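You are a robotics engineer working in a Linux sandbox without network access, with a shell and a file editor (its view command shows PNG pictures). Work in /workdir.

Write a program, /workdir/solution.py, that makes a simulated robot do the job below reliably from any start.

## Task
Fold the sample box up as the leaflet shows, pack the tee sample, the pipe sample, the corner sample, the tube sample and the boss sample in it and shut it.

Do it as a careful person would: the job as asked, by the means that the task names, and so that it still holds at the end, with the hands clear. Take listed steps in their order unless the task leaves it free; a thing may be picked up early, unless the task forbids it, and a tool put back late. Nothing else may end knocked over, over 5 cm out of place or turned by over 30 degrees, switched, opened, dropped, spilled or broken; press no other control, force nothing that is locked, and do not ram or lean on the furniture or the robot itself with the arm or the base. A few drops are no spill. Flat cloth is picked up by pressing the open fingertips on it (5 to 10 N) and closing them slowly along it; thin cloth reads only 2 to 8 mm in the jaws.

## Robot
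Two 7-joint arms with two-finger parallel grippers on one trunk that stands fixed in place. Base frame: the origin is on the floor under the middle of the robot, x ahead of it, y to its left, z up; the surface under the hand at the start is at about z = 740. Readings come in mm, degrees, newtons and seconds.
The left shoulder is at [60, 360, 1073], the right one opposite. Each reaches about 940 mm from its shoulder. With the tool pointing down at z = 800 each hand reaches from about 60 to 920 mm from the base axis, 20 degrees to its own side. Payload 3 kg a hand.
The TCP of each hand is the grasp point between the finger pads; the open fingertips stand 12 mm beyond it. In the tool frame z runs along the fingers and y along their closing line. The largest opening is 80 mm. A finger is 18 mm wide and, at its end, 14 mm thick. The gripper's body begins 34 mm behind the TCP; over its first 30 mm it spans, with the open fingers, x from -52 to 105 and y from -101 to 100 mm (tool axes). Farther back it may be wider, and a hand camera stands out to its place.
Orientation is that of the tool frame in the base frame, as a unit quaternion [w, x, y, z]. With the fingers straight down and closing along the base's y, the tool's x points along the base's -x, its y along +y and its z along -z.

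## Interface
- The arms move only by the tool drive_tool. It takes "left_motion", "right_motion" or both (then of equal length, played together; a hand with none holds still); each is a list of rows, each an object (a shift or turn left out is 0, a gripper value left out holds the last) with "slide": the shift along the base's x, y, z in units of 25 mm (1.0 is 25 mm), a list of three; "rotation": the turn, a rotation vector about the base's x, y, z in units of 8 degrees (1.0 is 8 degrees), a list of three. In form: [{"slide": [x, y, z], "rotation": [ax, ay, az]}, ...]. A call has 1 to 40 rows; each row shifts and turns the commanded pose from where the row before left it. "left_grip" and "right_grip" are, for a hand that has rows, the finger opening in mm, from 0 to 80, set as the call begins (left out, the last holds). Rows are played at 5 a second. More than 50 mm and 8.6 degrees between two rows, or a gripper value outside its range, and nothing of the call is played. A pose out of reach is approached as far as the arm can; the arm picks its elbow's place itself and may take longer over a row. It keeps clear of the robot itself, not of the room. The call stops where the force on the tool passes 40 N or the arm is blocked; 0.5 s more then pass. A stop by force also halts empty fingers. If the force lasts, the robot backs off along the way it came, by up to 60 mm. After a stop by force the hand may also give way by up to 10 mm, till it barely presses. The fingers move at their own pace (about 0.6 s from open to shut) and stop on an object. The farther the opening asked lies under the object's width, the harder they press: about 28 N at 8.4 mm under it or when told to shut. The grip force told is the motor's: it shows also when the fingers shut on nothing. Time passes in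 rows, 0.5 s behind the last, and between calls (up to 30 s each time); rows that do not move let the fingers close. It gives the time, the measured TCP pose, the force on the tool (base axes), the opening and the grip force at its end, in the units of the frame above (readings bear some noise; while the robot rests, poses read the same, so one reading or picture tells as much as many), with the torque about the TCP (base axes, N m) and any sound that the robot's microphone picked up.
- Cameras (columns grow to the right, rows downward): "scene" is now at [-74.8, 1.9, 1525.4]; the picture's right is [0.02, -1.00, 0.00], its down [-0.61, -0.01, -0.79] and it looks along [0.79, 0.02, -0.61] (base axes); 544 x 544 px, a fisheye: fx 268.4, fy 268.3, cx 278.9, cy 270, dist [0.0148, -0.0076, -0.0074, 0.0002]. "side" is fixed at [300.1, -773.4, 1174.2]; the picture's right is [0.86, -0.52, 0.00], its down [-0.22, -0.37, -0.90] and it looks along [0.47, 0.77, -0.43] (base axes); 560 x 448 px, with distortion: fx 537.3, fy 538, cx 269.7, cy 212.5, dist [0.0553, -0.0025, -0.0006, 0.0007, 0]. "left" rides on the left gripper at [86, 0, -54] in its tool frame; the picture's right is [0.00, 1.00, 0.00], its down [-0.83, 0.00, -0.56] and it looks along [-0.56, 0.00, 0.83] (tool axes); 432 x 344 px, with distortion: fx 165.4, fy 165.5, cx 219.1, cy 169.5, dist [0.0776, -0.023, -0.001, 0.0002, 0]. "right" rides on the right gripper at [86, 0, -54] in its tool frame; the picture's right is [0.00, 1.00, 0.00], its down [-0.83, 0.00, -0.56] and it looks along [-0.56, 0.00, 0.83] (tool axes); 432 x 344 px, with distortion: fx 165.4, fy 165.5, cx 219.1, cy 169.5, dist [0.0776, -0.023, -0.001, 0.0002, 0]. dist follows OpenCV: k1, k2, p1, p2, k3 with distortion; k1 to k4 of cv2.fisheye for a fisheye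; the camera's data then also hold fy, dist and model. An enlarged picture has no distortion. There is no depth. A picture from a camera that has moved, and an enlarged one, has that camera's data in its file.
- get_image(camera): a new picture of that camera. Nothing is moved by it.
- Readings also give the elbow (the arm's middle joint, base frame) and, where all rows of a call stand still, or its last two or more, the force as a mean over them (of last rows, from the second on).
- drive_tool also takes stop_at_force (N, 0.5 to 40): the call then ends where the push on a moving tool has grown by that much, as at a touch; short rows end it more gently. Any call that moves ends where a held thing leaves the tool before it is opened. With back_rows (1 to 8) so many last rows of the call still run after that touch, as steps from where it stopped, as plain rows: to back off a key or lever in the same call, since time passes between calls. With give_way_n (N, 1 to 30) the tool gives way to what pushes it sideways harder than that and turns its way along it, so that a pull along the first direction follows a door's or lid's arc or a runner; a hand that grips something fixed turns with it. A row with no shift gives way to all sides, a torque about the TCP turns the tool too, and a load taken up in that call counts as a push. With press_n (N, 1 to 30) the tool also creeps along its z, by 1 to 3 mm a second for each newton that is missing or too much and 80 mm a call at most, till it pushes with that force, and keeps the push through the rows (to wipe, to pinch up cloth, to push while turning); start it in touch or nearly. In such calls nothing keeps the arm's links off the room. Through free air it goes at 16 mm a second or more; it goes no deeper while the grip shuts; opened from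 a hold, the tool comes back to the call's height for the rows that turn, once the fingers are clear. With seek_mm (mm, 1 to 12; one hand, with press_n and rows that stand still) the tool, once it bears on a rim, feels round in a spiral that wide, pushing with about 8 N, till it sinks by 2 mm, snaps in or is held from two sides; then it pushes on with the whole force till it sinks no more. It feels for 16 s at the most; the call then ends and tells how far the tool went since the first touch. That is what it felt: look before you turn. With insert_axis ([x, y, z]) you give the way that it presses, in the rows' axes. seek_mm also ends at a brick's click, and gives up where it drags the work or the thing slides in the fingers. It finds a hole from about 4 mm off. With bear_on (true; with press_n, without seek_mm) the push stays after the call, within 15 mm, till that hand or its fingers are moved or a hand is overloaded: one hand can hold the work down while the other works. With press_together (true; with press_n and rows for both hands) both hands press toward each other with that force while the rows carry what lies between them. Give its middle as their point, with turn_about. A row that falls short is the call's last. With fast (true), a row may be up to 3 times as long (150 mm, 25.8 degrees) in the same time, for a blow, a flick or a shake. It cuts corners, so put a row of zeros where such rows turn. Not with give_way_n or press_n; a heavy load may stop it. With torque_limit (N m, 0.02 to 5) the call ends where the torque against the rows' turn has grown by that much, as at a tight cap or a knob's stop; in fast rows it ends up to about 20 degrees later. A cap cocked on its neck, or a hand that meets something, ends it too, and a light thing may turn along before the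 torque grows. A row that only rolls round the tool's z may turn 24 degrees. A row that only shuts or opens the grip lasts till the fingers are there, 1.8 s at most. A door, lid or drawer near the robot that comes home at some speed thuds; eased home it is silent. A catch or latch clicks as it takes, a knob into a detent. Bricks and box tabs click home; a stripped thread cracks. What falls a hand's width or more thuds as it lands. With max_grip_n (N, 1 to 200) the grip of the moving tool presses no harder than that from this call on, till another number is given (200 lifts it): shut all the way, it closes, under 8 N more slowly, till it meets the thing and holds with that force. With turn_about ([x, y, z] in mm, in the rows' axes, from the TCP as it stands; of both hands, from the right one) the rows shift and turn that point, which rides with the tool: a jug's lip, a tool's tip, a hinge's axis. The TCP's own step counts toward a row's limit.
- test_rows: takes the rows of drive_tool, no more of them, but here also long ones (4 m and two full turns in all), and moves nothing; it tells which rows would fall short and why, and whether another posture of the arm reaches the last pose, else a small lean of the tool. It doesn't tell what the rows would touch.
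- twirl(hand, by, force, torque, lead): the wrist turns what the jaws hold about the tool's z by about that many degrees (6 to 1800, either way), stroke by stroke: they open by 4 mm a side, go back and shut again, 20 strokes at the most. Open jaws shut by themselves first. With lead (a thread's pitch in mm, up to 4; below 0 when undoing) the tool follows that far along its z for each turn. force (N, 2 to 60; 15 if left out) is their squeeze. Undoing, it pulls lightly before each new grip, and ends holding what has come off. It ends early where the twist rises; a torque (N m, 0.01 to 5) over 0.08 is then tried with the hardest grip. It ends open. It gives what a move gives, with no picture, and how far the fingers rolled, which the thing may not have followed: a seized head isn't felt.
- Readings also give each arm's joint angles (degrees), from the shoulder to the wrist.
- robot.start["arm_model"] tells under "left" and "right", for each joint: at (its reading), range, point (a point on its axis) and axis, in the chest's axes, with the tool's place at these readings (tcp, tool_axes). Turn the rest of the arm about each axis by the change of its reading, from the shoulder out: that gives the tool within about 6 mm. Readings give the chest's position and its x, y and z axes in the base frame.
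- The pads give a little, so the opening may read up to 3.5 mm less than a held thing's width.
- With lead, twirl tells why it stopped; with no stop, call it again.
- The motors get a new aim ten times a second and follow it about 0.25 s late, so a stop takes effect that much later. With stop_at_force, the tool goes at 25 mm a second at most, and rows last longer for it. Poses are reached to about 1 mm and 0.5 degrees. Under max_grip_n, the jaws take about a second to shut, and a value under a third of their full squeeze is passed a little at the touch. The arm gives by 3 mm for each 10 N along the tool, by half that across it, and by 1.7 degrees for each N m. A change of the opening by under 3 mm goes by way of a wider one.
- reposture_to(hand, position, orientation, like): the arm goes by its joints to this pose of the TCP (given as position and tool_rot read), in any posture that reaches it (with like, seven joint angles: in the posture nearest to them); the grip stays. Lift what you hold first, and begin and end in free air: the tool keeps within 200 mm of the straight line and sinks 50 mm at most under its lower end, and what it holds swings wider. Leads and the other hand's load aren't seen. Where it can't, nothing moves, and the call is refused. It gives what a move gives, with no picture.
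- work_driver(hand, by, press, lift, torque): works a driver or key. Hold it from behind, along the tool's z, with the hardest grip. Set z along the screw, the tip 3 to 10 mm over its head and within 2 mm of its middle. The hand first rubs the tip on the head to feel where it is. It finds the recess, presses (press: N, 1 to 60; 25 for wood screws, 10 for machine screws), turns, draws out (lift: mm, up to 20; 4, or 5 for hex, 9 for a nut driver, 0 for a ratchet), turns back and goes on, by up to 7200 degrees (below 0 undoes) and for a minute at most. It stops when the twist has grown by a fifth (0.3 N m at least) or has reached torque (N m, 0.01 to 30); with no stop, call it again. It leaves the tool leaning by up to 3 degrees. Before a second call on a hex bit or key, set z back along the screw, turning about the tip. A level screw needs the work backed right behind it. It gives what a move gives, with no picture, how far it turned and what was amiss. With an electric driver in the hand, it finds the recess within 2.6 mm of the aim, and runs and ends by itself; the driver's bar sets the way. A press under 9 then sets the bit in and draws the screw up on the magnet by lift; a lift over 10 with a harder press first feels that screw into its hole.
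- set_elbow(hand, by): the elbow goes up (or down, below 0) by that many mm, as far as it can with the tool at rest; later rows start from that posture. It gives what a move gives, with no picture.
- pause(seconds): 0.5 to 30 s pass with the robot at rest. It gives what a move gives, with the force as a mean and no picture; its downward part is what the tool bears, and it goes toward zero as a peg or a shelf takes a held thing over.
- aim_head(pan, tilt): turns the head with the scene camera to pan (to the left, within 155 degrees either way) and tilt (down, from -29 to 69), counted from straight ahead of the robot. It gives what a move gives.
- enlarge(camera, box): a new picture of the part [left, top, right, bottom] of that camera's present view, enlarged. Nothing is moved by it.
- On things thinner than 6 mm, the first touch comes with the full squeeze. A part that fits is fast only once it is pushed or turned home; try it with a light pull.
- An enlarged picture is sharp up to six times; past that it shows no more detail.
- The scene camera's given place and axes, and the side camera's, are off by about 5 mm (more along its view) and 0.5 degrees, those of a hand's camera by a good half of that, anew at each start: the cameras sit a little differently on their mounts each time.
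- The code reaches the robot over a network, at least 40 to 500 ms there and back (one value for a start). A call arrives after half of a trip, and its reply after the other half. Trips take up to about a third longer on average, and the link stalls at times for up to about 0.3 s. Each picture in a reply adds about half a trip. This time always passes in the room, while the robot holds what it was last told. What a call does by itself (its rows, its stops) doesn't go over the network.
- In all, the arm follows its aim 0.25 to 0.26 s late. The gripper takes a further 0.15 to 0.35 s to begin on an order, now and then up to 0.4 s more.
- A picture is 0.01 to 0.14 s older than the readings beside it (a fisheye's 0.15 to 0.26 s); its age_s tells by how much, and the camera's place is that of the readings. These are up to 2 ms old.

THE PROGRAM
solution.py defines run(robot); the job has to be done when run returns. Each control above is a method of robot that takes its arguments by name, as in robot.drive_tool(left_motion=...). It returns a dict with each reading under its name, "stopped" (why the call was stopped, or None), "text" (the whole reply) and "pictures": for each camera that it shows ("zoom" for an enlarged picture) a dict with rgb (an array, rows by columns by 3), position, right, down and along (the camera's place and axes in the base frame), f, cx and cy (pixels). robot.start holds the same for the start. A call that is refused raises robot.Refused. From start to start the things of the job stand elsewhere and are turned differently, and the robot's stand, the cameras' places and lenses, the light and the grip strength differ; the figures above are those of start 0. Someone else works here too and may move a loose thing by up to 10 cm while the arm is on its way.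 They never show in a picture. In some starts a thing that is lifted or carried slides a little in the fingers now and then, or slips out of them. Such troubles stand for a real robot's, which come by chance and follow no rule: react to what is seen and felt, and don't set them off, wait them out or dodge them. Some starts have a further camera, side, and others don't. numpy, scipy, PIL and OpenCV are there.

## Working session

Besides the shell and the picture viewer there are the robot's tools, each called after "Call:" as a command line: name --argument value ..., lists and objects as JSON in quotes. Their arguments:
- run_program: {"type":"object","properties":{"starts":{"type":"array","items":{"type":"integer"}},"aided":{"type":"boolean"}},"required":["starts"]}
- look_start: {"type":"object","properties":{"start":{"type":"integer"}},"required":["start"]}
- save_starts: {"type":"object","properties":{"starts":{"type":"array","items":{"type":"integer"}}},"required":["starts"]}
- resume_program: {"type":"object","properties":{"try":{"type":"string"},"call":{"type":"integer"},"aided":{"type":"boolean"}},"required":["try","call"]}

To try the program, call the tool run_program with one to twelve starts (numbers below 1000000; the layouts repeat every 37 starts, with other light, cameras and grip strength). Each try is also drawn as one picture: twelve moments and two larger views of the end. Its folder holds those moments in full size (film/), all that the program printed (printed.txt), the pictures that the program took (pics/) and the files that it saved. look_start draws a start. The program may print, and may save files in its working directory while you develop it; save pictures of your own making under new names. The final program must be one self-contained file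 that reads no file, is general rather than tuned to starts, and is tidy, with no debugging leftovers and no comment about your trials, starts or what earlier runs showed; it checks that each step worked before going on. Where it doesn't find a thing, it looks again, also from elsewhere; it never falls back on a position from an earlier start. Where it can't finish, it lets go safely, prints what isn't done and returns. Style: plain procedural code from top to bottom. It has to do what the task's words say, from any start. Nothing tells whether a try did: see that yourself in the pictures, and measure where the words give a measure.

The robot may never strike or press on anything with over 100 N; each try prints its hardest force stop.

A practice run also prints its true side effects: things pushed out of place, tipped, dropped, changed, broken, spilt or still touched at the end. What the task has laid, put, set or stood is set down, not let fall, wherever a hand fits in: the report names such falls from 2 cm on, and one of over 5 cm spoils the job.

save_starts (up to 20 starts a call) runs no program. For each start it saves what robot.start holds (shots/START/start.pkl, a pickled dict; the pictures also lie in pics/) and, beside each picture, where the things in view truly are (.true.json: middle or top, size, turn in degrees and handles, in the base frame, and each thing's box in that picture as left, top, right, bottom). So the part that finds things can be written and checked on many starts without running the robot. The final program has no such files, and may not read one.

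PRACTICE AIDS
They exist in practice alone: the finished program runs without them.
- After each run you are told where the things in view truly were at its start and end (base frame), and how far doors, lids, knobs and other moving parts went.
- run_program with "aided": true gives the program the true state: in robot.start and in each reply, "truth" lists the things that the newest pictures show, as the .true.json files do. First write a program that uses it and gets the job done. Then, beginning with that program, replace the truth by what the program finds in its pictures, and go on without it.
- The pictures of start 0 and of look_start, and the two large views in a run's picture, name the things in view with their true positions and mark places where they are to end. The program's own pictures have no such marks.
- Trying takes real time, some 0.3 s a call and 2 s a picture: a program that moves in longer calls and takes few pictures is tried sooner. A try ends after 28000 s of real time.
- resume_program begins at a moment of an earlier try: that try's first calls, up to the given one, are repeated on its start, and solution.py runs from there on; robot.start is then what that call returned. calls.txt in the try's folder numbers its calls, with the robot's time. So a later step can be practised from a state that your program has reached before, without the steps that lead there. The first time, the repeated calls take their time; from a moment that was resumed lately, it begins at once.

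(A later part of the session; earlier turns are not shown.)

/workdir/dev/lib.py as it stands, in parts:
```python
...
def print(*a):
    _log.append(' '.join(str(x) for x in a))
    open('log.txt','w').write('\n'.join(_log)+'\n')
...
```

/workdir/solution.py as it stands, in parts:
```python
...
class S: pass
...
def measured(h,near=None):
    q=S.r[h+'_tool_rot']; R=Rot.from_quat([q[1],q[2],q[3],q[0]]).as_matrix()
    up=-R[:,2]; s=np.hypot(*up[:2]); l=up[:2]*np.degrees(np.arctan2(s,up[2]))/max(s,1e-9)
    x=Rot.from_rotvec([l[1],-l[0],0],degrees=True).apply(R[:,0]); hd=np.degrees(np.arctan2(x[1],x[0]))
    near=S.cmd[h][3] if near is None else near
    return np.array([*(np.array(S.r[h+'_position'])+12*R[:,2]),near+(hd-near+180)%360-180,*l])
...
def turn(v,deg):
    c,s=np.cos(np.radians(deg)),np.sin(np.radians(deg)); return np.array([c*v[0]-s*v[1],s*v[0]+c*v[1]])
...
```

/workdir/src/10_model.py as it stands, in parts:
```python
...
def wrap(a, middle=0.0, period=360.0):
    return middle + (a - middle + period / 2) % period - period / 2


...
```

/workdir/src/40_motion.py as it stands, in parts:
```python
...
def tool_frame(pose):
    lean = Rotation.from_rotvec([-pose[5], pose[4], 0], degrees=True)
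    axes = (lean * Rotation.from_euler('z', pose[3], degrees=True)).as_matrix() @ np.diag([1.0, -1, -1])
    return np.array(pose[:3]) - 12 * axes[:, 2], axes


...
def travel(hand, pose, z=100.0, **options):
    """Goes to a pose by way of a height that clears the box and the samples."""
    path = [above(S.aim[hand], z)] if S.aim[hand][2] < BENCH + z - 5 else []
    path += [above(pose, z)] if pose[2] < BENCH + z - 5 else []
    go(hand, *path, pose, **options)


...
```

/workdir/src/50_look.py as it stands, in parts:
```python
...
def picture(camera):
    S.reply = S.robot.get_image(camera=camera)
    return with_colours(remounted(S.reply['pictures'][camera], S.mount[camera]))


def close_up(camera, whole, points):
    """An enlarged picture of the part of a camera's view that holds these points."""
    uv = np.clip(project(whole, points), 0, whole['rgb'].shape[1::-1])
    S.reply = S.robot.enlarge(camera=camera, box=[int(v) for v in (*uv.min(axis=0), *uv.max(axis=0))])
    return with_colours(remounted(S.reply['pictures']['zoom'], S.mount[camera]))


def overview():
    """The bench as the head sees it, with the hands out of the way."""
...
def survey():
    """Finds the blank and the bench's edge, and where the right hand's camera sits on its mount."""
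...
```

```bash
cd /workdir && cat dev/lib.py && cat mk.sh last.sh sheet.py
```

```text
import numpy as np, cv2, pickle
from scipy.spatial.transform import Rotation as Rot
from PIL import Image
np.set_printoptions(precision=1,suppress=True,linewidth=200)
class S: pass
class Abort(Exception): pass
DOWN=np.diag([1.,-1,-1])
HEADING_MID={'left':110.,'right':240.}
def rot(p):
    return Rot.from_rotvec([-p[5],p[4],0],degrees=True).as_matrix()@Rot.from_euler('z',p[3],degrees=True).as_matrix()@DOWN
def tcp(p):
    R=rot(p); return np.array(p[:3])-12*R[:,2],R
def measured(h,near=None):
    q=S.r[h+'_tool_rot']; R=Rot.from_quat([q[1],q[2],q[3],q[0]]).as_matrix()
    up=-R[:,2]; s=np.hypot(*up[:2]); l=up[:2]*np.degrees(np.arctan2(s,up[2]))/max(s,1e-9)
    x=Rot.from_rotvec([l[1],-l[0],0],degrees=True).apply(R[:,0]); hd=np.degrees(np.arctan2(x[1],x[0]))
    near=S.cmd[h][3] if near is None else near
    return np.array([*(np.array(S.r[h+'_position'])+12*R[:,2]),near+(hd-near+180)%360-180,*l])
class Counted:
    def __init__(s,r): s.r=r; s.start=r.start; s.Refused=r.Refused
    def __getattr__(s,k):
        def f(**kw):
            S.calls+=1; return getattr(s.r,k)(**kw)
        return f
def stages(*fs):
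    names=[f.__name__ for f in fs]; i=0
    if RESUME:
        i=names.index(RESUME['stage']); S.calls+=RESUME['calls']; S.box=np.array(RESUME['box']); S.edge=RESUME['edge']; S.cmd={h:np.array(v) for h,v in RESUME['cmd'].items()}
        S.T=RESUME['T']; S.samples=[np.array(v['centre'][:2]) for k,v in S.T.items()]
    for f in fs[i:]:
        print('##',f.__name__,S.calls)
        pickle.dump(dict(stage=f.__name__,calls=S.calls,box=S.box.tolist(),edge=getattr(S,'edge',0),cmd={h:v.tolist() for h,v in S.cmd.items()},T={k:v for k,v in S.T.items() if k.endswith(' sample')}),open(f'at_{f.__name__}.pkl','wb'))
        f()
def init(robot):
    S.calls=0; robot=Counted(robot)
    S.robot=robot; S.r=robot.start; S.n=0; S.T={}
    S.cmd={h:measured(h,HEADING_MID[h]) for h in ('left','right')}
    S.pics=dict(robot.start.get('pictures') or {})
    note_truth(robot.start)
    if 'side' not in S.pics:
        r=robot.get_image(camera='side'); S.pics['side']=r['pictures']['side']; note_truth(r)
def things(r):
    t=r.get('truth') or []
    return t.get('things',t) if isinstance(t,dict) else t
def note_truth(r):
    for x in things(r): S.T[x['name'].replace('sample box ','')]=x
    if 'sample box' in S.T:
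        b=S.T['sample box']; S.box=np.array([b['centre'][0],b['centre'][1],(b['yaw'])%360-180.])
def turn(v,deg):
    c,s=np.cos(np.radians(deg)),np.sin(np.radians(deg)); return np.array([c*v[0]-s*v[1],s*v[0]+c*v[1]])
def B(x,y,z,hd=180,lx=0,ly=0):
    a=S.box[2]
    return np.array([*(S.box[:2]+turn((x,y),a)),740+z,hd+a,*turn((lx,ly),a)])
def toB(p): return np.array([*turn(np.array(p[:2])-S.box[:2],-S.box[2]),p[2]-740])
def vecB(f): return np.array([*turn(f,-S.box[2]),f[2]])
def nsteps(a,b,mm,deg):
    d=b-a
    ang=np.linalg.norm(d[3:])
    return max(1,int(np.ceil(max((np.linalg.norm(d[:3])+.21*np.hypot(*d[4:]))/mm,ang/deg)-1e-6)))
def go(left=None,right=None,mm=40,deg=8,lg=None,rg=None,hold=0,soft=False,**kw):
    paths={h:(p if isinstance(p,list) else [p]) for h,p in (('left',left),('right',right)) if p is not None}
    for h in paths:
        if np.linalg.norm(S.r[h+'_force'])<2.5 and np.linalg.norm((measured(h)-S.cmd[h])[:3])>3.5 and S.r[h+'_finger_force']>=0: S.cmd[h]=measured(h)
    n=max(len(p) for p in paths.values())
    rows={h:[] for h in paths}; cur={h:S.cmd[h] for h in paths}
    for i in range(n):
        nxt={h:paths[h][min(i,len(paths[h])-1)] for h in paths}
        k=max(nsteps(cur[h],nxt[h],mm,deg) for h in paths)
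        for h in paths:
            ts=[j/k for j in range(k+1)]
            if i==n-1 and max(np.linalg.norm((nxt[g]-cur[g])[:3]) for g in paths)/k>10: ts=ts[:-1]+[1-.45/k,1-.18/k,1-.05/k,1]
            q=[tcp(cur[h]+(nxt[h]-cur[h])*t) for t in ts]
            rows[h]+=[{'slide':((b[0]-a[0])/25).tolist(),'rotation':(Rot.from_matrix(b[1]@a[1].T).as_rotvec(degrees=True)/8).tolist()} for a,b in zip(q,q[1:])]
        cur=nxt
    for h in paths: rows[h]+=[{'slide':[0,0,0]}]*hold
    N=len(rows[h])
    for i in range(0,N,40):
        args={h+'_motion':rows[h][i:i+40] for h in paths}
        if lg is not None: args['left_grip']=lg
        if rg is not None: args['right_grip']=rg
        S.r=S.robot.drive_tool(**args,**kw)
        extra=[l for l in S.r['text'].split('\n') if not l.startswith(('t:','left_','right_','chest','head','stopped','stops so')) and 'joints allow' not in l]
        if extra: print('  text:',' | '.join(extra)[:400])
        if 'out of reach' in S.r['text']: raise Abort('reach')
        if S.r['stopped']: break
    for h in paths:
        S.cmd[h]=cur[h]
        if S.r['stopped'] or 'press_n' in kw: S.cmd[h]=measured(h)
    if S.r['stopped']:
        print('  stopped:',S.r['stopped'][:90])
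        for h in S.cmd:
            if h not in paths and np.linalg.norm(S.r[h+'_force'])<10 and np.linalg.norm((measured(h)-S.cmd[h])[:3])>5: S.cmd[h]=measured(h)
        if not soft: raise Abort('stopped')
    return S.r
def M(h,path,grip=None,**kw):
    return go(**{h:path,h[0]+'g':grip},**kw)
def up(h,z=90,grip=None,**kw):
    p=S.cmd[h].copy(); p[2]=740+z; M(h,p,grip,**kw)
def rep(tag='',hs='lr'):
    s=f"{tag} t={S.r['t']:.0f}"
    for h in [x for x in ('left','right') if x[0] in hs]:
        m=measured(h)
        s+=f" | {h[0]} {toB(m)} F {vecB(S.r[h+'_force'])} e {vecB((m-S.cmd[h])[:3])} w {S.r[h+'_gripper_width']}"
    print(s)
def project(pic,X):
    X=np.atleast_2d(X)-pic['position']; x=X@pic['right']; y=X@pic['down']; z=X@pic['along']
    d=pic.get('dist'); 
    if pic.get('model')=='fisheye':
        r=np.hypot(x,y); t=np.arctan2(r,z); td=t*(1+d[0]*t**2+d[1]*t**4+d[2]*t**6+d[3]*t**8); a=x*td/np.maximum(r,1e-9); b=y*td/np.maximum(r,1e-9)
    else:
        a=x/z; b=y/z
        if d is not None:
            r2=a*a+b*b; k=1+d[0]*r2+d[1]*r2**2+d[4]*r2**3
            a,b=a*k+2*d[2]*a*b+d[3]*(r2+2*a*a),b*k+d[2]*(r2+2*b*b)+2*d[3]*a*b
    return np.column_stack([pic['f']*a+pic['cx'],pic.get('fy',pic['f'])*b+pic['cy']])
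def zoom(cam,pts,name=None):
    uv=project(S.pics[cam],np.array(pts))
    h,w={'side':(448,560),'scene':(544,544)}[cam]
    box=[int(max(0,uv[:,0].min())),int(max(0,uv[:,1].min())),int(min(w,uv[:,0].max())),int(min(h,uv[:,1].max()))]
    r=S.robot.enlarge(camera=cam,box=box)
    if 'heard' in r['text']: print('  zoom text:',r['text'][-100:])
    if name: Image.fromarray(r['pictures']['zoom']['rgb']).save(name+'.png')
    return r
def look(tag,cam='side',lim=(-130,130,-190,190,0,130),update=False,at=None):
    S.n+=1
    if at is not None and at[1]<-100: lim=(-130,130,-340,0,0,130)
    r=zoom(cam,[B(u,v,z)[:3] for u in lim[:2] for v in lim[2:4] for z in lim[4:]],f'v{S.n:02d}_{tag}')
    t=things(r)
    print(f'  [{S.n} {tag}]',' '.join(f"{''.join(w[0] for w in x['name'].split()[2:])}={x['now']:.0f}" for x in sorted(t,key=lambda x:x['name']) if abs(x.get('now',0))>1),*[f"lid {toB(x['centre'])}" for x in t if x['name']=='sample box lid'],*[f"box {toB(x['centre'])} yaw {x['yaw']%360-180-S.box[2]:.0f} tilt {x['tilt']}" for x in t if x['name']=='sample box'])
    if update: note_truth(r)
    return r
_log=[]
def print(*a):
    _log.append(' '.join(str(x) for x in a))
    open('log.txt','w').write('\n'.join(_log)+'\n')
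def run(robot):
    init(robot)
    try: main()
    except Abort as e: print('ABORT',e); look('abort')
sin=lambda a: np.sin(np.radians(a))
cos=lambda a: np.cos(np.radians(a))
def test(h,path):
    cur=S.cmd[h]; rows=[]
    for p in path:
        k=int(np.ceil(abs(p[3]-cur[3])/90+1e-6)); q=[tcp(cur+(p-cur)*j/k) for j in range(k+1)]; cur=p
        rows+=[{'slide':((b[0]-a[0])/25).tolist(),'rotation':(Rot.from_matrix(b[1]@a[1].T).as_rotvec(degrees=True)/8).tolist()} for a,b in zip(q,q[1:])]
    return S.robot.test_rows(**{h+'_motion':rows})
EDGES={(706, -92): 490, (530, -255): 352, (638, -89): 400, (625, -304): 400, (579, -86): 400, (588, -163): 400, (601, -142): 397, (716, -190): 508, (617, -108): 460, (546, -191): 397, (580, -180): 352, (663, -128): 499, (548, -118): 412, (682, -104): 493, (587, -118): 442, (663, -192): 454, (683, -81): 454, (707, -117): 502, (605, -190): 394, (682, -243): 454, (580, -202): 406, (646, -227): 400, (687, -266): 442, (644, -185): 397, (630, -190): 442, (675, -276): 493, (644, -242): 343, (655, -172): 493, (553, -264): 364, (620, -215): 400, (667, -138): 352, (551, -154): 415, (544, -64): 403, (671, -164): 403, (615, -236): 397, (640, -252): 394, (698, -105): 493}
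#!/bin/bash
# mk.sh eN [rundir stage]
cd /workdir; cat dev/lib.py dev/steps.py dev/$1.py > solution.py
if [ -n "$2" ]; then python3 -c "
import pickle,sys
d=pickle.load(open('$2/at_$3.pkl','rb')); open('solution.py','a').write('RESUME='+repr(d)+'\n'); print('resume at call',d['calls'])"; else echo 'RESUME=None' >> solution.py; fi
#!/bin/bash
# last.sh [cols] [width] : log and contact sheet of the newest run
d=$(ls -dt /workdir/runs/* | head -1); cat $d/log.txt; python3 /workdir/sheet.py 'v*.png' ${1:-4} ${2:-400} $d
import sys,glob,os
from PIL import Image,ImageDraw
# sheet.py pattern [cols] [width] [rundir]
d=sys.argv[4] if len(sys.argv)>4 else sorted(glob.glob('/workdir/runs/*'),key=os.path.getmtime)[-1]
fs=[]
for p in sys.argv[1].split(','): fs+=sorted(glob.glob(d+'/'+p))
cols=int(sys.argv[2]) if len(sys.argv)>2 else 3; w=int(sys.argv[3]) if len(sys.argv)>3 else 480
h=int(w*.8); rows=(len(fs)+cols-1)//cols
if not fs: sys.exit()
W=Image.new('RGB',(cols*w,rows*h))
for i,f in enumerate(fs):
    im=Image.open(f).convert('RGB'); k=min(w/im.width,h/im.height); im=im.resize((int(im.width*k),int(im.height*k)),Image.LANCZOS).point(lambda v:255*(v/255)**.75)
    ImageDraw.Draw(im).text((3,3),os.path.basename(f),fill=(255,255,0))
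    W.paste(im,((i%cols)*w,(i//cols)*h))
W.save('/workdir/pics/s.png'); print(d,len(fs))
```

```bash
cd /workdir && cat dev/steps.py && cat dev/e13.py dev/e12.py
```

```text
def low(lx,ly,hd):
    "how far the lowest corner of the shut fingertips lies under their middle"
    a,b=turn((lx,ly),-hd)
    return 7*abs(sin(a))+12*abs(sin(b))
def hover(h,x,y,hd,lx,ly,grip=0,z0=3):
    z=z0+.3+low(lx,ly,hd)
    M(h,[B(x,y,90,hd,lx,ly)],grip)
    M(h,[B(x,y,z+3,hd,lx,ly)],hold=1)
def bear(h,force=24):
    p=S.cmd[h].copy(); p[2]-=5
    M(h,p,mm=1,hold=2,soft=True)
    for _ in range(6):
        miss=force-S.r[h+'_force'][2]
        if miss<3: break
        M(h,S.cmd[h]-[0,0,miss/2.9,0,0,0],mm=1.5,hold=2,soft=True)
    rep('hold',h[0])
def press(h,x,y,hd,lx,ly,force=24,grip=0,z0=3):
    hover(h,x,y,hd,lx,ly,grip,z0); bear(h,force)
def pushing(th,L,d,beta,w=9,lead=0):
    "tip middle (out, up from the hinge) of a finger leaning out by beta that holds a panel at th"
    t=np.array([cos(th),sin(th)]); n=np.array([sin(th),-cos(th)]); a=np.array([sin(beta),cos(beta)]); e=np.array([-cos(beta),sin(beta)])
    if th+beta<90: return L*t+1.5*n-d*a-(w-lead)*e
    c=(L-d)*t+(1.5-lead)*n
    return c-w*e+n*max(0,2*w*(n@e))+t*np.interp(th+beta,[165,195],[0,14])
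FLAT=[(-93,93,-328,191),(-143,143,-138,138),(-130,130,-278,-139)]
def gap(pose,rects):
    d=1e9
    for s in S.samples:
        x,y=turn(s-pose[:2],-pose[2])
        d=min(d,*[np.hypot(max(a-x,0,x-b),max(c-y,0,y-e)) for a,b,c,e in rects])
    return d
def reach(pose,x,y): return np.linalg.norm(pose[:2]+turn((x,y),pose[2])-(60,360))
def setup():
    S.edge=min(EDGES.items(),key=lambda kv:np.hypot(*(S.box[:2]-kv[0])))[1]
    S.samples=[np.array(v['centre'][:2]) for k,v in S.T.items() if k.endswith(' sample')]
    print('edge',S.edge,'box',S.box,len(S.samples))
def drag(force=12):
    h='right'
    for _ in range(6):
        a=S.box.copy(); dx=S.edge+113*abs(cos(a[2]))-14*abs(sin(a[2]))-a[0]
        if dx>-6: return
        def score(w): return min(52,*[gap(p+(q-p)*t,FLAT) for p,q in zip([a]+w,w) for t in np.linspace(.2,1,9)])
        ways=[[a+[dx*f,-k,0],a+[dx,-k,0]] for k in range(0,200,10) for f in (1,.5,0)]
        way=max(ways,key=lambda w:round(score(w)/3)); print('  way',way,round(score(way)))
        hover(h,0,-10,180-a[2],0,0)
        M(h,S.cmd[h],hold=5,press_n=force,soft=True)
        M(h,[S.cmd[h]+[*(w-a)[:2]*1.08,0,0,0,0] for w in way],mm=4,press_n=force,soft=True); up(h,60,hold=1); S.cmd[h]=measured(h); print('drag',state(True))
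def work_pose():
    best=None
    for yaw in (0,5,10):
        for x in range(max(S.edge+62,455),S.edge+114,8):
            for y in range(-120,-400,-4):
                p=np.array([x,y,yaw],float)
                if gap(p,FLAT)>=54: break
            c=max(0,reach(p,67,43)-770)*5+abs(x-S.edge-110)*.2+yaw
            if best is None or c<best[0]: best=c,p
    return best[1]
def hold_base(s):
    if s>0: hover('left',-38,30,180,-9,12)
    else: hover('right',38,-25,min(360,380-S.box[2]),9,-12)
def hook_fold(h,hinge,out,L,hd,a0,d0,end,side=0,holder=None,dwell=25):
    "hinge: point on the crease; out: direction of the flat panel; side: lean along the crease"
    o=turn((1,0),out); t=turn((0,1),out)
    def P(u,z,beta): return B(*(hinge+u*o),1.5+z,hd,*(beta*o+side*t))
    def A(th,lead=1.5,back=0):
        beta=np.interp(th,[70,140],[18,32]); u,z=pushing(th,L,np.interp(th,[30,60] if a0 else [0,30],[d0,11]),beta,9,lead)
        return P(u+back,z,beta)
    p=A(a0,0,10); p[2]=785
    M(h,[p,A(a0,0,10)],0,hold=1)
    if holder: bear(holder,28)
    M(h,[A(a0,0)]+[A(t) for t in range(a0+4,91,5)],mm=8); rep('90')
    M(h,[A(t) for t in list(range(95,end,5))+[end]],mm=14,hold=dwell); rep('over'); look('over',at=hinge)
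    M(h,[A(t,0) for t in range(end,89,-10)]+[A(80,0,10),P(40,80,12)],mm=15)
def park(h):
    k=1 if h=='left' else -1
    p=S.cmd[h].copy(); p[2]=840; M(h,[p,np.array([S.box[0],S.box[1]+k*330,900,180-k*90,0,0])])
def friction_lift(hinge,out,L,hd,side):
    h='right'; o=turn((1,0),out); t=turn((0,1),out); lw=7*abs(sin(side))
    def Q(u,z): return B(*(hinge+(u+12.5)*o),z+lw,hd,*(side*t))
    M(h,[Q(L+7,100),Q(L+4,3.5)],0,hold=1)
    M(h,Q(L+4,3.5),hold=8,press_n=4,soft=True); rep('table',h[0]); z=toB(measured(h))[2]-lw
    S.cmd[h]=Q(L+4,z)
    bear('left',30)
    M(h,[Q(L-4,z)],mm=1,press_n=4,hold=1); rep('push'); S.cmd[h]=Q(L-4,-2)
    F=vecB(S.r['right_force'])[:2]@o; k=4+np.clip((10-F)/2.2,0,4)
    def A(a): return Q(L*cos(a)+1.5*sin(a)-np.interp(a,[16,44],[k,3]),L*sin(a)-1)
    M(h,[Q(L-k,-2)]*2+[A(t) for t in (6,13,20,26,32,38,44,50,55)],mm=10); rep('lift')
    M(h,[Q(L+6,45),Q(L+8,70)],hold=1); look('stage1',at=hinge); S.cmd[h]=measured(h)
def carry(h,G,goal,lift=1):
    a=S.box.copy(); goal=np.array(goal,float); path=[]
    for k in np.linspace(0,1,12)[1:]:
        S.box=a+(goal-a)*k; path.append(B(G[0],G[1],G[2]+lift*(k<1),*G[3:]))
    M(h,path,mm=15,deg=4,hold=2); rep('moved',h[0])
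def move_blank(s,goal,y=-55):
    h='right'
    M(h,[B(s*96,y,100,270),B(s*96,y,32,270)],60,mm=25)
    M(h,B(s*94,y,32,270),0,hold=5); rep('pinched','r')
    carry(h,(s*94,y,32,270),goal)
    M(h,B(s*94,y,32,270),40,hold=3); up(h,100); print(state(True))
def twist_ear(h,s,e,end=155,a0=0):
    def Q(a,z=34,r=49):
        hd=90*e+s*e*a
        return B(s*92+r*cos(hd),e*78.2+r*sin(hd),z,hd+{(1,-1):360,(-1,-1):180,(1,1):0,(-1,1):0}[s,e])
    M(h,[Q(a0,100)],50); M(h,Q(a0),mm=25)
    M(h,Q(a0),0,hold=4); w=S.r[h+'_gripper_width']
    M(h,[Q(a) for a in list(range(a0+5,end,5))+[end]],hold=25)
    M(h,[Q(a) for a in range(end-10,92,-10)]+[Q(92)])
    M(h,Q(92),30,hold=3); up(h,100); print('ear',w,state(True))
def state(update=False):
    r=zoom('side',[B(u,v,z)[:3] for u in (-140,140) for v in (-250,150) for z in (0,60)])
    t={x['name'].replace('sample box ',''):x for x in things(r)}
    b=t.get('sample box')
    s=' '.join(f"{''.join(w[0] for w in k.split())}={x['now']:.0f}" for k,x in sorted(t.items()) if abs(x.get('now',0))>1)
    if b: s+=f" box {toB(b['centre'])[:2]} {(b['yaw']-S.box[2])%360-180:.0f}"
    if update: note_truth(r)
    return s
def tilted(p,a,y0=-81.5):
    "box-frame pose p=(x,y,z,hd,lx,ly) with the front end raised by a about the line y=y0"
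    y,z=turn((p[1]-y0,p[2]),a)
    return B(p[0],y0+y,z,p[3],p[4],p[5]-a)
G=(92,-46,33,270,0,-18)
def front_wall():
    M('right',[B(95,G[1],100,*G[3:]),B(95,*G[1:])],50,mm=25)
    M('right',B(*G),0,hold=4); rep('pinched','r')
    M('right',tilted(G,10),mm=4,deg=2,hold=1)
    def A(th,tilt=0,lead=1.5,x=50,beta=20,grip=0,d=14):
        hy,hz=turn((163,1.5),tilt); u,z=pushing(th,110,d,beta,12.5+grip/2,lead)
        return B(x,hy-81.5+u,hz+z,180,0,beta)
    p=A(10,10,-18); p[2]=840
    M('left',[p,A(10,10,-18)],0,hold=1)
    M('left',[A(t,10,3) for t in (10,13,16,20,25,30)],mm=5); rep('under'); look('under')
    go(left=[A(30+(10-t)*1.5,t,3) for t in (8,6,4,2,0,0)],right=[tilted(G,t) for t in (8,6,4,2,0)]+[B(G[0],G[1],G[2]-4,*G[3:])],mm=8); rep('down')
    M('left',[A(t,x=np.interp(t,[50,80],[50,10])) for t in range(50,91,5)],mm=10,hold=15); rep('90'); look('90')
    M('left',[A(t,0,0,10) for t in range(80,44,-10)]+[A(45,0,-15,10)],mm=15,hold=1)
def roll_over():
    W=52; x=0
    def A(th,lead=1.5):
        u,z=pushing(th,107,12,8,12.5+W/2,lead); return B(x,81.5+u,1.5+z,180,0,8)
    def C(ps):
        beta=np.interp(ps,[130,180],[8,0]); a=(ps+90)/2; u,z=pushing(ps,49.2,12,beta,6.25,1.5)
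        return B(x,81.5+6.7*cos(a)+u+(W/2+6.25)*cos(beta),52.6+6.7*sin(a)+z-(W/2+6.25)*sin(beta),180,0,beta)
    def D(a):
        r=np.interp(a,[0,60],[36,40]); return B(x,75-r*cos(a)-1.5*sin(a)+W/2,53.5-r*sin(a),180)
    print(state(True))
    p=A(45,-15); q=p.copy(); q[:2]+=turn((0,10),S.box[2])
    M('left',q,mm=15); M('left',p,W,hold=3)
    M('left',[A(t) for t in range(45,91,5)],mm=12); rep('90')
    M('left',[C(t) for t in range(95,176,5)],mm=10); rep('180')
    M('left',[D(a) for a in range(5,61,5)],mm=5,hold=1); rep('arc'); look('arc')
    M('left',[B(x,78,15,180)]*2,0,mm=1.5,hold=3); rep('shut'); look('shut')
    M('left',B(x,78,4,180),mm=1.5,hold=3); rep('home'); look('home')
    M('left',B(x,78,16,180),24,mm=4,hold=3); print(state(True))
    M('right',S.cmd['right'],30,hold=3); M('right',[B(92,-60,100,*G[3:]),B(0,-340,130,270,0,-18)]); print(state(True))
def move_tray(goal):
    G=(0,78.5,22,180,0,0)
    M('left',B(*G),24); M('left',B(*G),0,hold=4); rep('front','l')
    carry('left',G,goal); M('left',B(*G),24,hold=3); up('left',100); print(state(True))
def sides():
    setup(); drag()
    hold_base(-1); M('left',B(-160,120,120,180,-12,8)); hook_fold('left',np.array([-91.5,5]),180,51.5,180,0,22,148,-8,'right'); park('left'); up('right',100); print(state(True))
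    p=work_pose(); print('work pose',p,reach(p,67,43)); move_blank(-1,p)
    M('right',B(170,-60,120,270))
    hold_base(1); friction_lift(np.array([91.5,10]),0,51.5,270,-14); hook_fold('right',np.array([91.5,-5]),0,51.5,180,20,7,148,-8); park('left'); print(state(True))
def ears():
    M('right',B(0,-120,110,270))
    press('left',0,170,90,0,8,force=20)
    twist_ear('right',1,-1)
    twist_ear('right',-1,-1)
    up('left',120)
    press('right',0,-180,270,0,-15,force=20)
    twist_ear('left',1,1)
    twist_ear('left',-1,1)
    up('right',120); M('left',B(0,220,140,180))
def shift():
    g=S.box*[1,1,0]+[0,130,0]; g[0]=S.edge+110
    while gap(g,[(-93,93,-328,110)])<60: g[1]-=3
    move_tray(g)
def pack():
    h='left'; side=1
    for name,slot,opening,width in (('corner',(48,30),30,5),('tee',(-48,30),30,5),('boss',(0,30),40,16),('tube',(-32,-30),55,30),('pipe',(30,-30),66,42)):
        t=S.T[name+' sample']; c=np.array(t['centre'][:2]); yaw=t['yaw'] if name!='pipe' else 90
        hd=(yaw-20)%180+20; off=np.zeros(2)
        if name=='corner':
            off=turn((0,13.5),yaw); side=1 if abs((hd-yaw+180)%360-180)<90 else -1
        if name in('corner','tee'): slot=(slot[0]*side,slot[1])
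        p=np.array([*(c+off),752,hd,0,0]); q=p+[0,0,80,0,0,0]
        M(h,q,opening); M(h,p,mm=20); M(h,p,0,hold=4); M(h,q,mm=20,hold=3); w=S.r['left_gripper_width']
        d=turn(off,90-hd)
        M(h,B(slot[0]+d[0],slot[1]+d[1],92,90)); M(h,B(slot[0]+d[0],slot[1]+d[1],19,90),mm=20)
        M(h,B(slot[0]+d[0],slot[1]+d[1],14.5,90),mm=2,hold=2); rep(f'{name} {w} set','l')
        M(h,S.cmd[h],S.r['left_gripper_width']+9,hold=3); up(h,92)
    look('packed')
def to_middle():
    M('left',B(0,78.5,100,180),24); move_tray((S.edge+100,60,0))
def flap():
    hover('left',0,-185,90,0,5)
    friction_lift(np.array([0,-285.6]),270,42.9,180,0); hook_fold('right',np.array([0,-285.6]),270,42.9,270,20,7,FLAP); up('left',100); print(state(True))
def far_wing():
    M('right',B(170,-260,120,270)); hover('left',-38,-205,180,-12,0)
    friction_lift(np.array([86.8,-210]),0,43.2,270,-14); hook_fold('right',np.array([86.8,-215]),0,43.2,180,20,7,WING,0); park('left'); print(state(True))
def near_wing():
    M('right',B(60,-205,120,270)); hover('right',30,-205,360,12,0); M('left',B(-160,-100,120,180,-12,0))
    hook_fold('left',np.array([-86.8,-205]),180,43.2,180,0,22,WING,0,'right'); park('left'); up('right',100); print(state(True))
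LID=(-130,130,-250,100,0,220)
def raise_lid():
    def Q(a):
        y,z=turn((150,22),a); return B(86.8,-81.5-y,1.5+z,270,0,a-10)
    p=Q(0); p[2]=840
    M('left',B(0,78.5,100,180),24); M('left',B(0,78.5,22,180)); M('left',B(0,78.5,22,180),0,hold=4); rep('front','l')
    M('right',p,44); M('right',Q(0),mm=20); M('right',Q(0),0,hold=4); rep('wing','r')
    M('right',[Q(a) for a in range(5,46,5)],mm=15,hold=10); rep('45','r'); look('45',lim=LID)
    M('right',[Q(a) for a in range(40,19,-5)],mm=15)
    M('right',Q(20),44,hold=3); up('right',170); print(state(True))
def shut():
    def A(th,lead=1.5,d=16):
        beta=np.interp(th,[20,90],[20,30]); u,z=pushing(th,205.5,d,beta,9,lead)
        return B(0,-81.5-u,1.5+z,270,0,-beta)
    def C(th,lead=1.5):
        beta=np.interp(th,[90,170],[30,5]); u,z=pushing(th,154.5,16,beta,9,lead)
        return B(0,-81.5-u,52.6+z,270,0,-beta)
    p=A(10,-18); q=p.copy(); q[2]=900
    M('right',[q,p],0,hold=1)
    M('right',[A(t,2) for t in range(10,61,5)],mm=20); rep('60','r'); look('60',lim=LID)
    M('right',[A(t,2) for t in range(65,91,5)],mm=20); rep('90','r'); look('90',lim=LID)
    M('left',S.cmd['left'],24,hold=3); M('left',[B(0,78.5,80,180),B(0,300,150,180)])
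    for a,b in ((95,110),(115,130),(135,150),(152,162),(164,170),(172,176),(178,182)):
        M('right',[C(t) for t in np.linspace(a,b,4)],mm=12); rep(f'{b}','r'); look(f'{b}',lim=LID)
    S.r=S.robot.pause(seconds=5); print(S.r['text'][-80:])
    M('right',S.cmd['right']+[0,0,15,0,0,0],mm=3); look('15',lim=LID); up('right',200); look('free',lim=LID)
    S.r=S.robot.pause(seconds=20); look('later',lim=LID)

def angles():
    r=S.robot.get_image(camera='side'); t={x['name'].replace('sample box ',''):x for x in things(r)}
    return t
def until(f,name):
    for _ in range(3):
        f(); state(True)
        if S.T[name]['now']>30: return
    raise Abort(name)

def corner(y,z,beta,grip,front):
    "hand (closing along y, leaning back by beta) with one tip corner of the front finger at y, z"
    e=np.array([cos(beta),sin(beta)]); c=np.array([y,z])-e*(grip/2+front)
    return B(0,c[0],c[1],180,0,-beta)
def shut2():
    def A(th,lead=2,d=16):
        beta=np.interp(th,[20,90],[25,30]); u,z=pushing(th,205.5,d,beta,12.5,lead)
        return B(0,-81.5-u,1.5+z,180,0,-beta)
    def C(l,r,grip=80):
        y,z=turn((r,1.5),90-l); return corner(y-81.5,z+52.6,30,grip,12.5*(l<60))
    def F(l,f,r,back=0):
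        y,z=turn((153,0),90-l)+turn((r,1.5+back),90-l-f); e=np.array([cos(30),-sin(30)])*9
        return B(0,y-81.5+e[0],z+52.6+e[1],90,0,30)
    p=A(10,-22); q=p.copy(); q[2]=900
    M('right',[q,p],0,hold=1)
    M('right',[A(t) for t in range(10,61,5)],mm=20); rep('60','r'); look('60',lim=LID)
    M('right',[A(t) for t in range(65,91,5)],mm=20); rep('90','r'); look('90',lim=LID)
    M('left',S.cmd['left'],24,hold=3); M('left',[B(0,78.5,80,180),B(0,260,130,90,0,30)])
    M('right',[C(l,138,0) for l in range(5,41,5)],mm=20); rep('l40','r'); look('l40',lim=LID)
    M('right',C(40,138),80,mm=20); rep('open','r')
    M('right',[C(l,r) for l,r in ((45,120),(50,100),(55,85),(59,80),(62,68),(68,68))],mm=10,hold=1); rep('l68','r'); look('l68',lim=LID)
    M('left',[F(68,50,30,25)],0); M('left',[F(68,f,30) for f in (50,60,70,80,90,100,108)],mm=4,hold=1); rep('flap'); look('flap',lim=LID)
    go(left=[F(70,105,30),F(72,103,28),F(74,101,26),F(77,98,22)],right=[C(l,68) for l in (70,72,74,77)],mm=3,hold=1); rep('in'); look('in',lim=LID)
    M('left',[F(77,98,22,20),B(0,260,130,90,0,30)],mm=20); look('left off',lim=LID)
    M('right',[C(l,68) for l in (80,85,90,93)],mm=2,hold=15); rep('home','r'); look('home',lim=LID)
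    M('right',S.cmd['right']+[0,0,10,0,0,0],mm=2); look('10',lim=LID); up('right',200); look('free',lim=LID)
    S.r=S.robot.pause(seconds=30); look('later',lim=LID)
WING=162; FLAP=100
_f,_w=flap,far_wing
def flap(): state(True); until(_f,'lid flap')
def far_wing(): until(_w,'left lid wing')
def main():
    stages(flap,far_wing,near_wing,raise_lid,shut2)
def end():
    print(state(True)); far_wing()
def main():
    stages(end,raise_lid,shut)
```

View /workdir/start0/pics/000_scene.png

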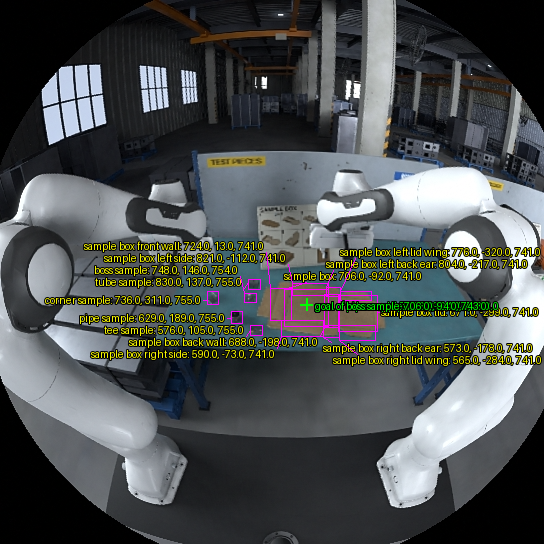

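```bash
cd /workdir && cat t5.py; ls runs | tail -50; ls runs/032_start10 runs/005_start12 shots/0 shots/0/pics; python3 -c "
import pickle
L=pickle.load(open('layouts.pkl','rb'))
print(type(L)); 
import numpy as np
np.set_printoptions(precision=0,suppress=True,linewidth=200)
for k in (L if isinstance(L,dict) else range(len(L))):
    v=L[k]; print(k, v['edge'], np.round(v['box']), round(v['yaw']), np.round(np.array(v['samples']) if not isinstance(v['samples'],dict) else np.array(list(v['samples'].values()))).astype(int).tolist())
"
```

```text
exec(open('src/10_model.py').read()+open('src/20_vision.py').read())
import pickle,time
from PIL import Image
np.set_printoptions(precision=2,suppress=True)
b=pickle.load(open('runs/005_start12/blank.pkl','rb'))
pics=[with_colours(b[k]) for k in b if not isinstance(k,tuple)]
t=time.time(); pose,f,e,q=fit(pics,[548,-118,3],{},calibrate=True); print(pose,e,q,time.time()-t)
zs=[remounted(with_colours(b[k]),e) for k in b if isinstance(k,tuple)]
k=4
xs=np.arange(0,150,1/k); ys=np.arange(200,-335,-1/k)
Y,X=np.meshgrid(ys,xs)
out=[]
for sg in (1,-1):
    P=np.stack([*(turn((sg*X,Y),pose[2])+pose[:2,None,None]),np.full_like(X,743)],-1)
    acc=np.zeros(X.shape+(3,)); best=np.full(X.shape,1e9)
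    for z in zs:
        uv=project(z,P).astype(np.float32); ok=(uv[...,0]>1)&(uv[...,0]<430)&(uv[...,1]>1)&(uv[...,1]<341)
        d=np.linalg.norm(P-z['position'],axis=-1)+1e6*~ok
        im=cv2.remap(z['rgb'],uv[...,0],uv[...,1],cv2.INTER_CUBIC); m=d<best; acc[m]=im[m]; best[m]=d[m]
    acc=acc.astype(np.uint8)
    for n,p in PANELS.items():
        q=np.array([((200-y)*k,x*k) for x,y in p[3]]); cv2.polylines(acc,[np.round(q*8).astype(np.int32)],True,(255,255,0),1,cv2.LINE_AA,3)
    out.append(acc)
Image.fromarray(np.vstack(out)).save('pics/s.png')
003_start0
004_start0
005_start12
006_start12
007_start12
008_start12
009_start12
010_start12
011_start12
012_start10
013_start10
014_start10
015_start10
016_start10
017_start10
017_start12
018_start10
018_start29
019_start10
019_start29
020_start10
021_start10
022_start10
023_start10
024_start10
025_start10
026_start10
027_start10
028_start10
029_start10
030_start10
031_start10
032_start10
033_start10
034_start1
034_start10
034_start25
034_start29
034_start5
035_start10
035_start29
035_start5
036_start10
036_start5
037_start10
038_start10
039_start10
040_start10
041_start10
042_start10
runs/005_start12:
blank.pkl
calls.txt
film
film.png
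pics
printed.txt
solution.py
v01_hand.png
v02_tip.png
v03_hand.png
v04_tip.png
v05_tip.png

runs/032_start10:
calls.txt
film
film.png
log.txt
pics
printed.txt
solution.py
v01_tilt.png
v02_under.png
v03_100.png
v04_rest.png
w0.png
w1.png
w2.png
w3.png
w4.png

shots/0:
pics
start.pkl

shots/0/pics:
000_left.json
000_left.png
000_left.true.json
000_right.json
000_right.png
000_right.true.json
000_scene.json
000_scene.png
000_scene.true.json
000_side.json
000_side.png
000_side.true.json
<class 'dict'>
0 490.0 [706. -92.] 170 [[576, 105], [629, 189], [736, 311], [830, 137], [748, 146]]
1 352.0 [ 530. -255.] -150 [[543, 31], [542, 239], [421, 83], [744, -72], [622, 95]]
2 400.0 [638. -89.] -173 [[695, 250], [737, 113], [636, 353], [458, 249], [534, 204]]
3 400.0 [ 625. -304.] -179 [[511, 68], [721, 168], [592, 18], [435, 1], [642, 137]]
4 400.0 [579. -86.] -168 [[595, 140], [737, 60], [826, 79], [678, 182], [563, 221]]
5 400.0 [ 588. -163.] 149 [[467, 293], [635, 157], [689, 85], [441, 49], [493, 128]]
6 397.0 [ 601. -142.] -25 [[468, 93], [606, 371], [540, 196], [458, 171], [605, 212]]
7 508.0 [ 716. -190.] 160 [[683, 40], [817, 3], [828, 136], [630, 150], [741, 129]]
8 460.0 [ 617. -108.] -152 [[569, 293], [870, 105], [801, 279], [731, 193], [598, 130]]
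9 397.0 [ 546. -191.] -162 [[755, 213], [716, 54], [483, 185], [535, 87], [554, 163]]
10 352.0 [ 580. -180.] -178 [[473, 99], [426, 270], [703, 52], [616, 116], [539, 154]]
11 499.0 [ 663. -128.] -169 [[593, 220], [604, 100], [726, 157], [789, 94], [590, 329]]
12 412.0 [ 548. -118.] -177 [[617, 182], [503, 157], [608, 102], [712, 199], [488, 276]]
13 493.0 [ 682. -104.] 173 [[880, 72], [562, 97], [676, 116], [753, 271], [873, 242]]
14 442.0 [ 587. -118.] -162 [[718, 178], [811, 135], [529, 205], [751, 275], [593, 268]]
15 454.0 [ 663. -192.] 141 [[595, 211], [513, 77], [669, 79], [685, 195], [826, 100]]
16 454.0 [683. -81.] 179 [[677, 309], [850, 211], [562, 132], [729, 175], [792, 286]]
17 502.0 [ 707. -117.] 172 [[773, 227], [550, 197], [566, 82], [635, 238], [895, 109]]
18 394.0 [ 605. -190.] -176 [[737, 184], [447, 175], [764, 31], [559, 180], [663, 248]]
19 454.0 [ 682. -243.] -174 [[603, -13], [512, 22], [730, 76], [575, 93], [760, 2]]
20 406.0 [ 580. -202.] 153 [[737, -18], [576, 127], [482, 172], [768, 178], [455, 17]]
21 400.0 [ 646. -227.] 168 [[794, 65], [499, 87], [716, 203], [694, 47], [469, 158]]
22 442.0 [ 687. -266.] 155 [[645, 32], [745, 98], [749, -17], [528, -20], [828, 70]]
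23 397.0 [ 644. -185.] -166 [[628, 46], [621, 174], [715, 83], [483, 176], [518, 51]]
24 442.0 [ 630. -190.] -147 [[619, 171], [501, 83], [841, 168], [710, 77], [658, 259]]
25 493.0 [ 675. -276.] -152 [[648, 286], [800, 213], [872, 30], [599, -2], [726, 242]]
26 343.0 [ 644. -242.] -159 [[399, 79], [522, 0], [558, 133], [406, -49], [653, -4]]
27 493.0 [ 655. -172.] -2 [[825, 211], [540, 134], [893, 155], [566, 206], [671, 202]]
28 364.0 [ 553. -264.] 169 [[478, -8], [628, 150], [523, 150], [692, 196], [561, 34]]
29 400.0 [ 620. -215.] 171 [[785, 103], [651, 98], [717, 198], [496, 219], [483, 128]]
30 352.0 [ 667. -138.] -171 [[481, 235], [683, 125], [427, 132], [561, 145], [455, 66]]
31 415.0 [ 551. -154.] -173 [[531, 254], [486, 131], [684, 352], [766, 140], [660, 138]]
32 403.0 [544. -64.] -162 [[604, 287], [519, 273], [717, 174], [704, 262], [795, 296]]
33 403.0 [ 671. -164.] 148 [[666, 213], [497, 138], [618, 317], [743, 85], [532, 296]]
34 397.0 [ 615. -236.] 178 [[630, 87], [477, 121], [580, 154], [774, 32], [676, 0]]
35 394.0 [ 640. -252.] 179 [[597, 84], [726, 21], [466, 25], [599, 235], [751, 101]]
36 493.0 [ 698. -105.] 174 [[646, 120], [660, 238], [589, 200], [652, 307], [738, 118]]
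```

```bash
cd /workdir && cat > dev/spy.py <<'EOF'


# ======================= dev wrapper =======================
import pickle, traceback, time as _time
from PIL import Image
np.set_printoptions(precision=1, suppress=True, linewidth=200)
_log = []
D = SimpleNamespace(calls=0, T={}, n=0, t=0)
def print(*a):
    _log.append(' '.join(str(x) for x in a))
    open('log.txt', 'w').write('\n'.join(_log) + '\n')
def things(r):
    t = r.get('truth') or []
    return t.get('things', t) if isinstance(t, dict) else t
class Spy:
    def __init__(s, r): s.r = r; s.start = r.start; s.Refused = r.Refused; s.note(r.start)
    def note(s, r):
        D.last = {x['name'].replace('sample box ', ''): x for x in things(r)}
        D.T.update(D.last)
    def __getattr__(s, k):
        def f(**kw):
            D.calls += 1
            r = getattr(s.r, k)(**kw)
            D.t = r.get('t', D.t)
            if things(r): s.note(r)
            if k in ('get_image', 'enlarge'):
                name = 'zoom' if k == 'enlarge' else kw['camera']
                pic = dict(r['pictures'][name])
                cv2.imwrite(f"p{D.calls:04d}_{kw['camera']}{'z' * (name == 'zoom')}.png", pic.pop('rgb')[..., ::-1])
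                pickle.dump(dict(pic=pic, truth=D.last, state=state()), open(f"p{D.calls:04d}_{kw['camera']}{'z' * (name == 'zoom')}.pkl", 'wb'))
            elif k != 'test_rows':
                extra = [l for l in r['text'].split('\n') if not l.startswith(('t:', 'left_', 'right_', 'chest', 'head', 'stops so')) and 'joints allow' not in l and 'stopped: None' not in l]
                if extra: print(f'   [{D.calls}]', ' | '.join(extra)[:260])
            return r
        return f
def state():
    return {k: v for k, v in vars(S).items() if k not in ('robot', 'reply')}
def true_box():
    b = D.T.get('sample box')
    return None if b is None else np.array([*b['centre'][:2], wrap(b['yaw'] - 180)])
def true_folds():
    return ' '.join(f"{''.join(w[0] for w in k.split())}={x['now']:.0f}" for k, x in sorted(D.last.items()) if abs(x.get('now', 0)) > 1)
def believed():
    return ' '.join(f"{''.join(w[0] for w in k.split())}={v:.0f}" for k, v in S.folds.items() if v > 1)
def traced(name, after=None, mark=False):
    f = globals()[name]
    def g(*a, **kw):
        if mark:
            pickle.dump(dict(calls=D.calls, state=state()), open(f'at_{D.calls:04d}_{name}.pkl', 'wb'))
            print(f'## {name}{a if a and not isinstance(a[0], dict) else ""} call {D.calls} t={D.t:.0f}')
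        try:
            r = f(*a, **kw)
        except Exception as e:
            if mark or after: print(f'   !! {name} [{D.calls}]: {type(e).__name__} {str(e)[:150]}')
            raise
        if after: after(r, *a, **kw)
        return r
    g.__name__ = name
    globals()[name] = g
def after_locate(r, *a, **kw):
    t = true_box() if 'sample box' in D.last else None
    err = '' if t is None else np.array([*(S.box - t)[:2], wrap(S.box[2] - t[2])])
    print(f'   [{D.calls}] box {S.box} err {err} | {believed()} || {true_folds()}')
EOF
cat > dev/c1.py <<'EOF'
def run(robot):
    S.robot, S.reply = Spy(robot), robot.start
    S.aim = {'left': [0, 0, 0, 110], 'right': [0, 0, 0, 240]}
    S.aim = {hand: measured(hand) for hand in S.aim}
    S.mount = {camera: np.zeros(6) for camera in ('scene', 'left', 'right')}
    S.box = S.frame = np.array([600.0, -170, 0]); S.folds = {}; S.clicks = 0; S.carried = None
    S.reply = S.robot.aim_head(pan=0, tilt=48)
    try:
        survey()
        after_locate(None); print('edge', S.edge, 'head', S.head_error, 'mount', S.mount['right'], D.t)
        scene = overview()
        for y in (-250, 200):
            close_up('scene', scene, [(x, y + dy, BENCH) for x in (S.edge - 20, S.edge + 480) for dy in (-280, 0, 280)])
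        for name, t in [(k, v) for k, v in D.T.items() if k.endswith(' sample')]:
            c = np.array(t['centre'][:2]); d = c - SHOULDER['left']; az = np.degrees(np.arctan2(d[1], d[0]))
            pose = np.array([0, 0, 0, az + 30, *turn((-20, 0), az)])
            tcp, axes = tool_frame(pose); cam = tcp + axes @ [86, 0, -54]
            pose[:3] = np.array([*c, BENCH + 175]) - cam
            travel('left', pose, hold=1)
            pic = picture('left')
            close_up('left', pic, [(c[0] + a, c[1] + b, BENCH) for a in (-65, 65) for b in (-65, 65)])
            print(name, c, pose, pic['position'], D.t)
    except Trouble as e:
        print('Trouble', e)
EOF
cat > mk2.sh <<'EOF'
#!/bin/bash
# mk2.sh            -> final solution.py
# mk2.sh dev/x.py.. -> with the dev wrapper
cd /workdir
if [ -z "$1" ]; then cat src/*.py > solution.py; else cat src/*.py dev/spy.py "$@" > solution.py; fi
python3 -m py_compile solution.py && wc -l solution.py
EOF
chmod +x mk2.sh; ./mk2.sh dev/c1.py
```

```text
893 solution.py
```

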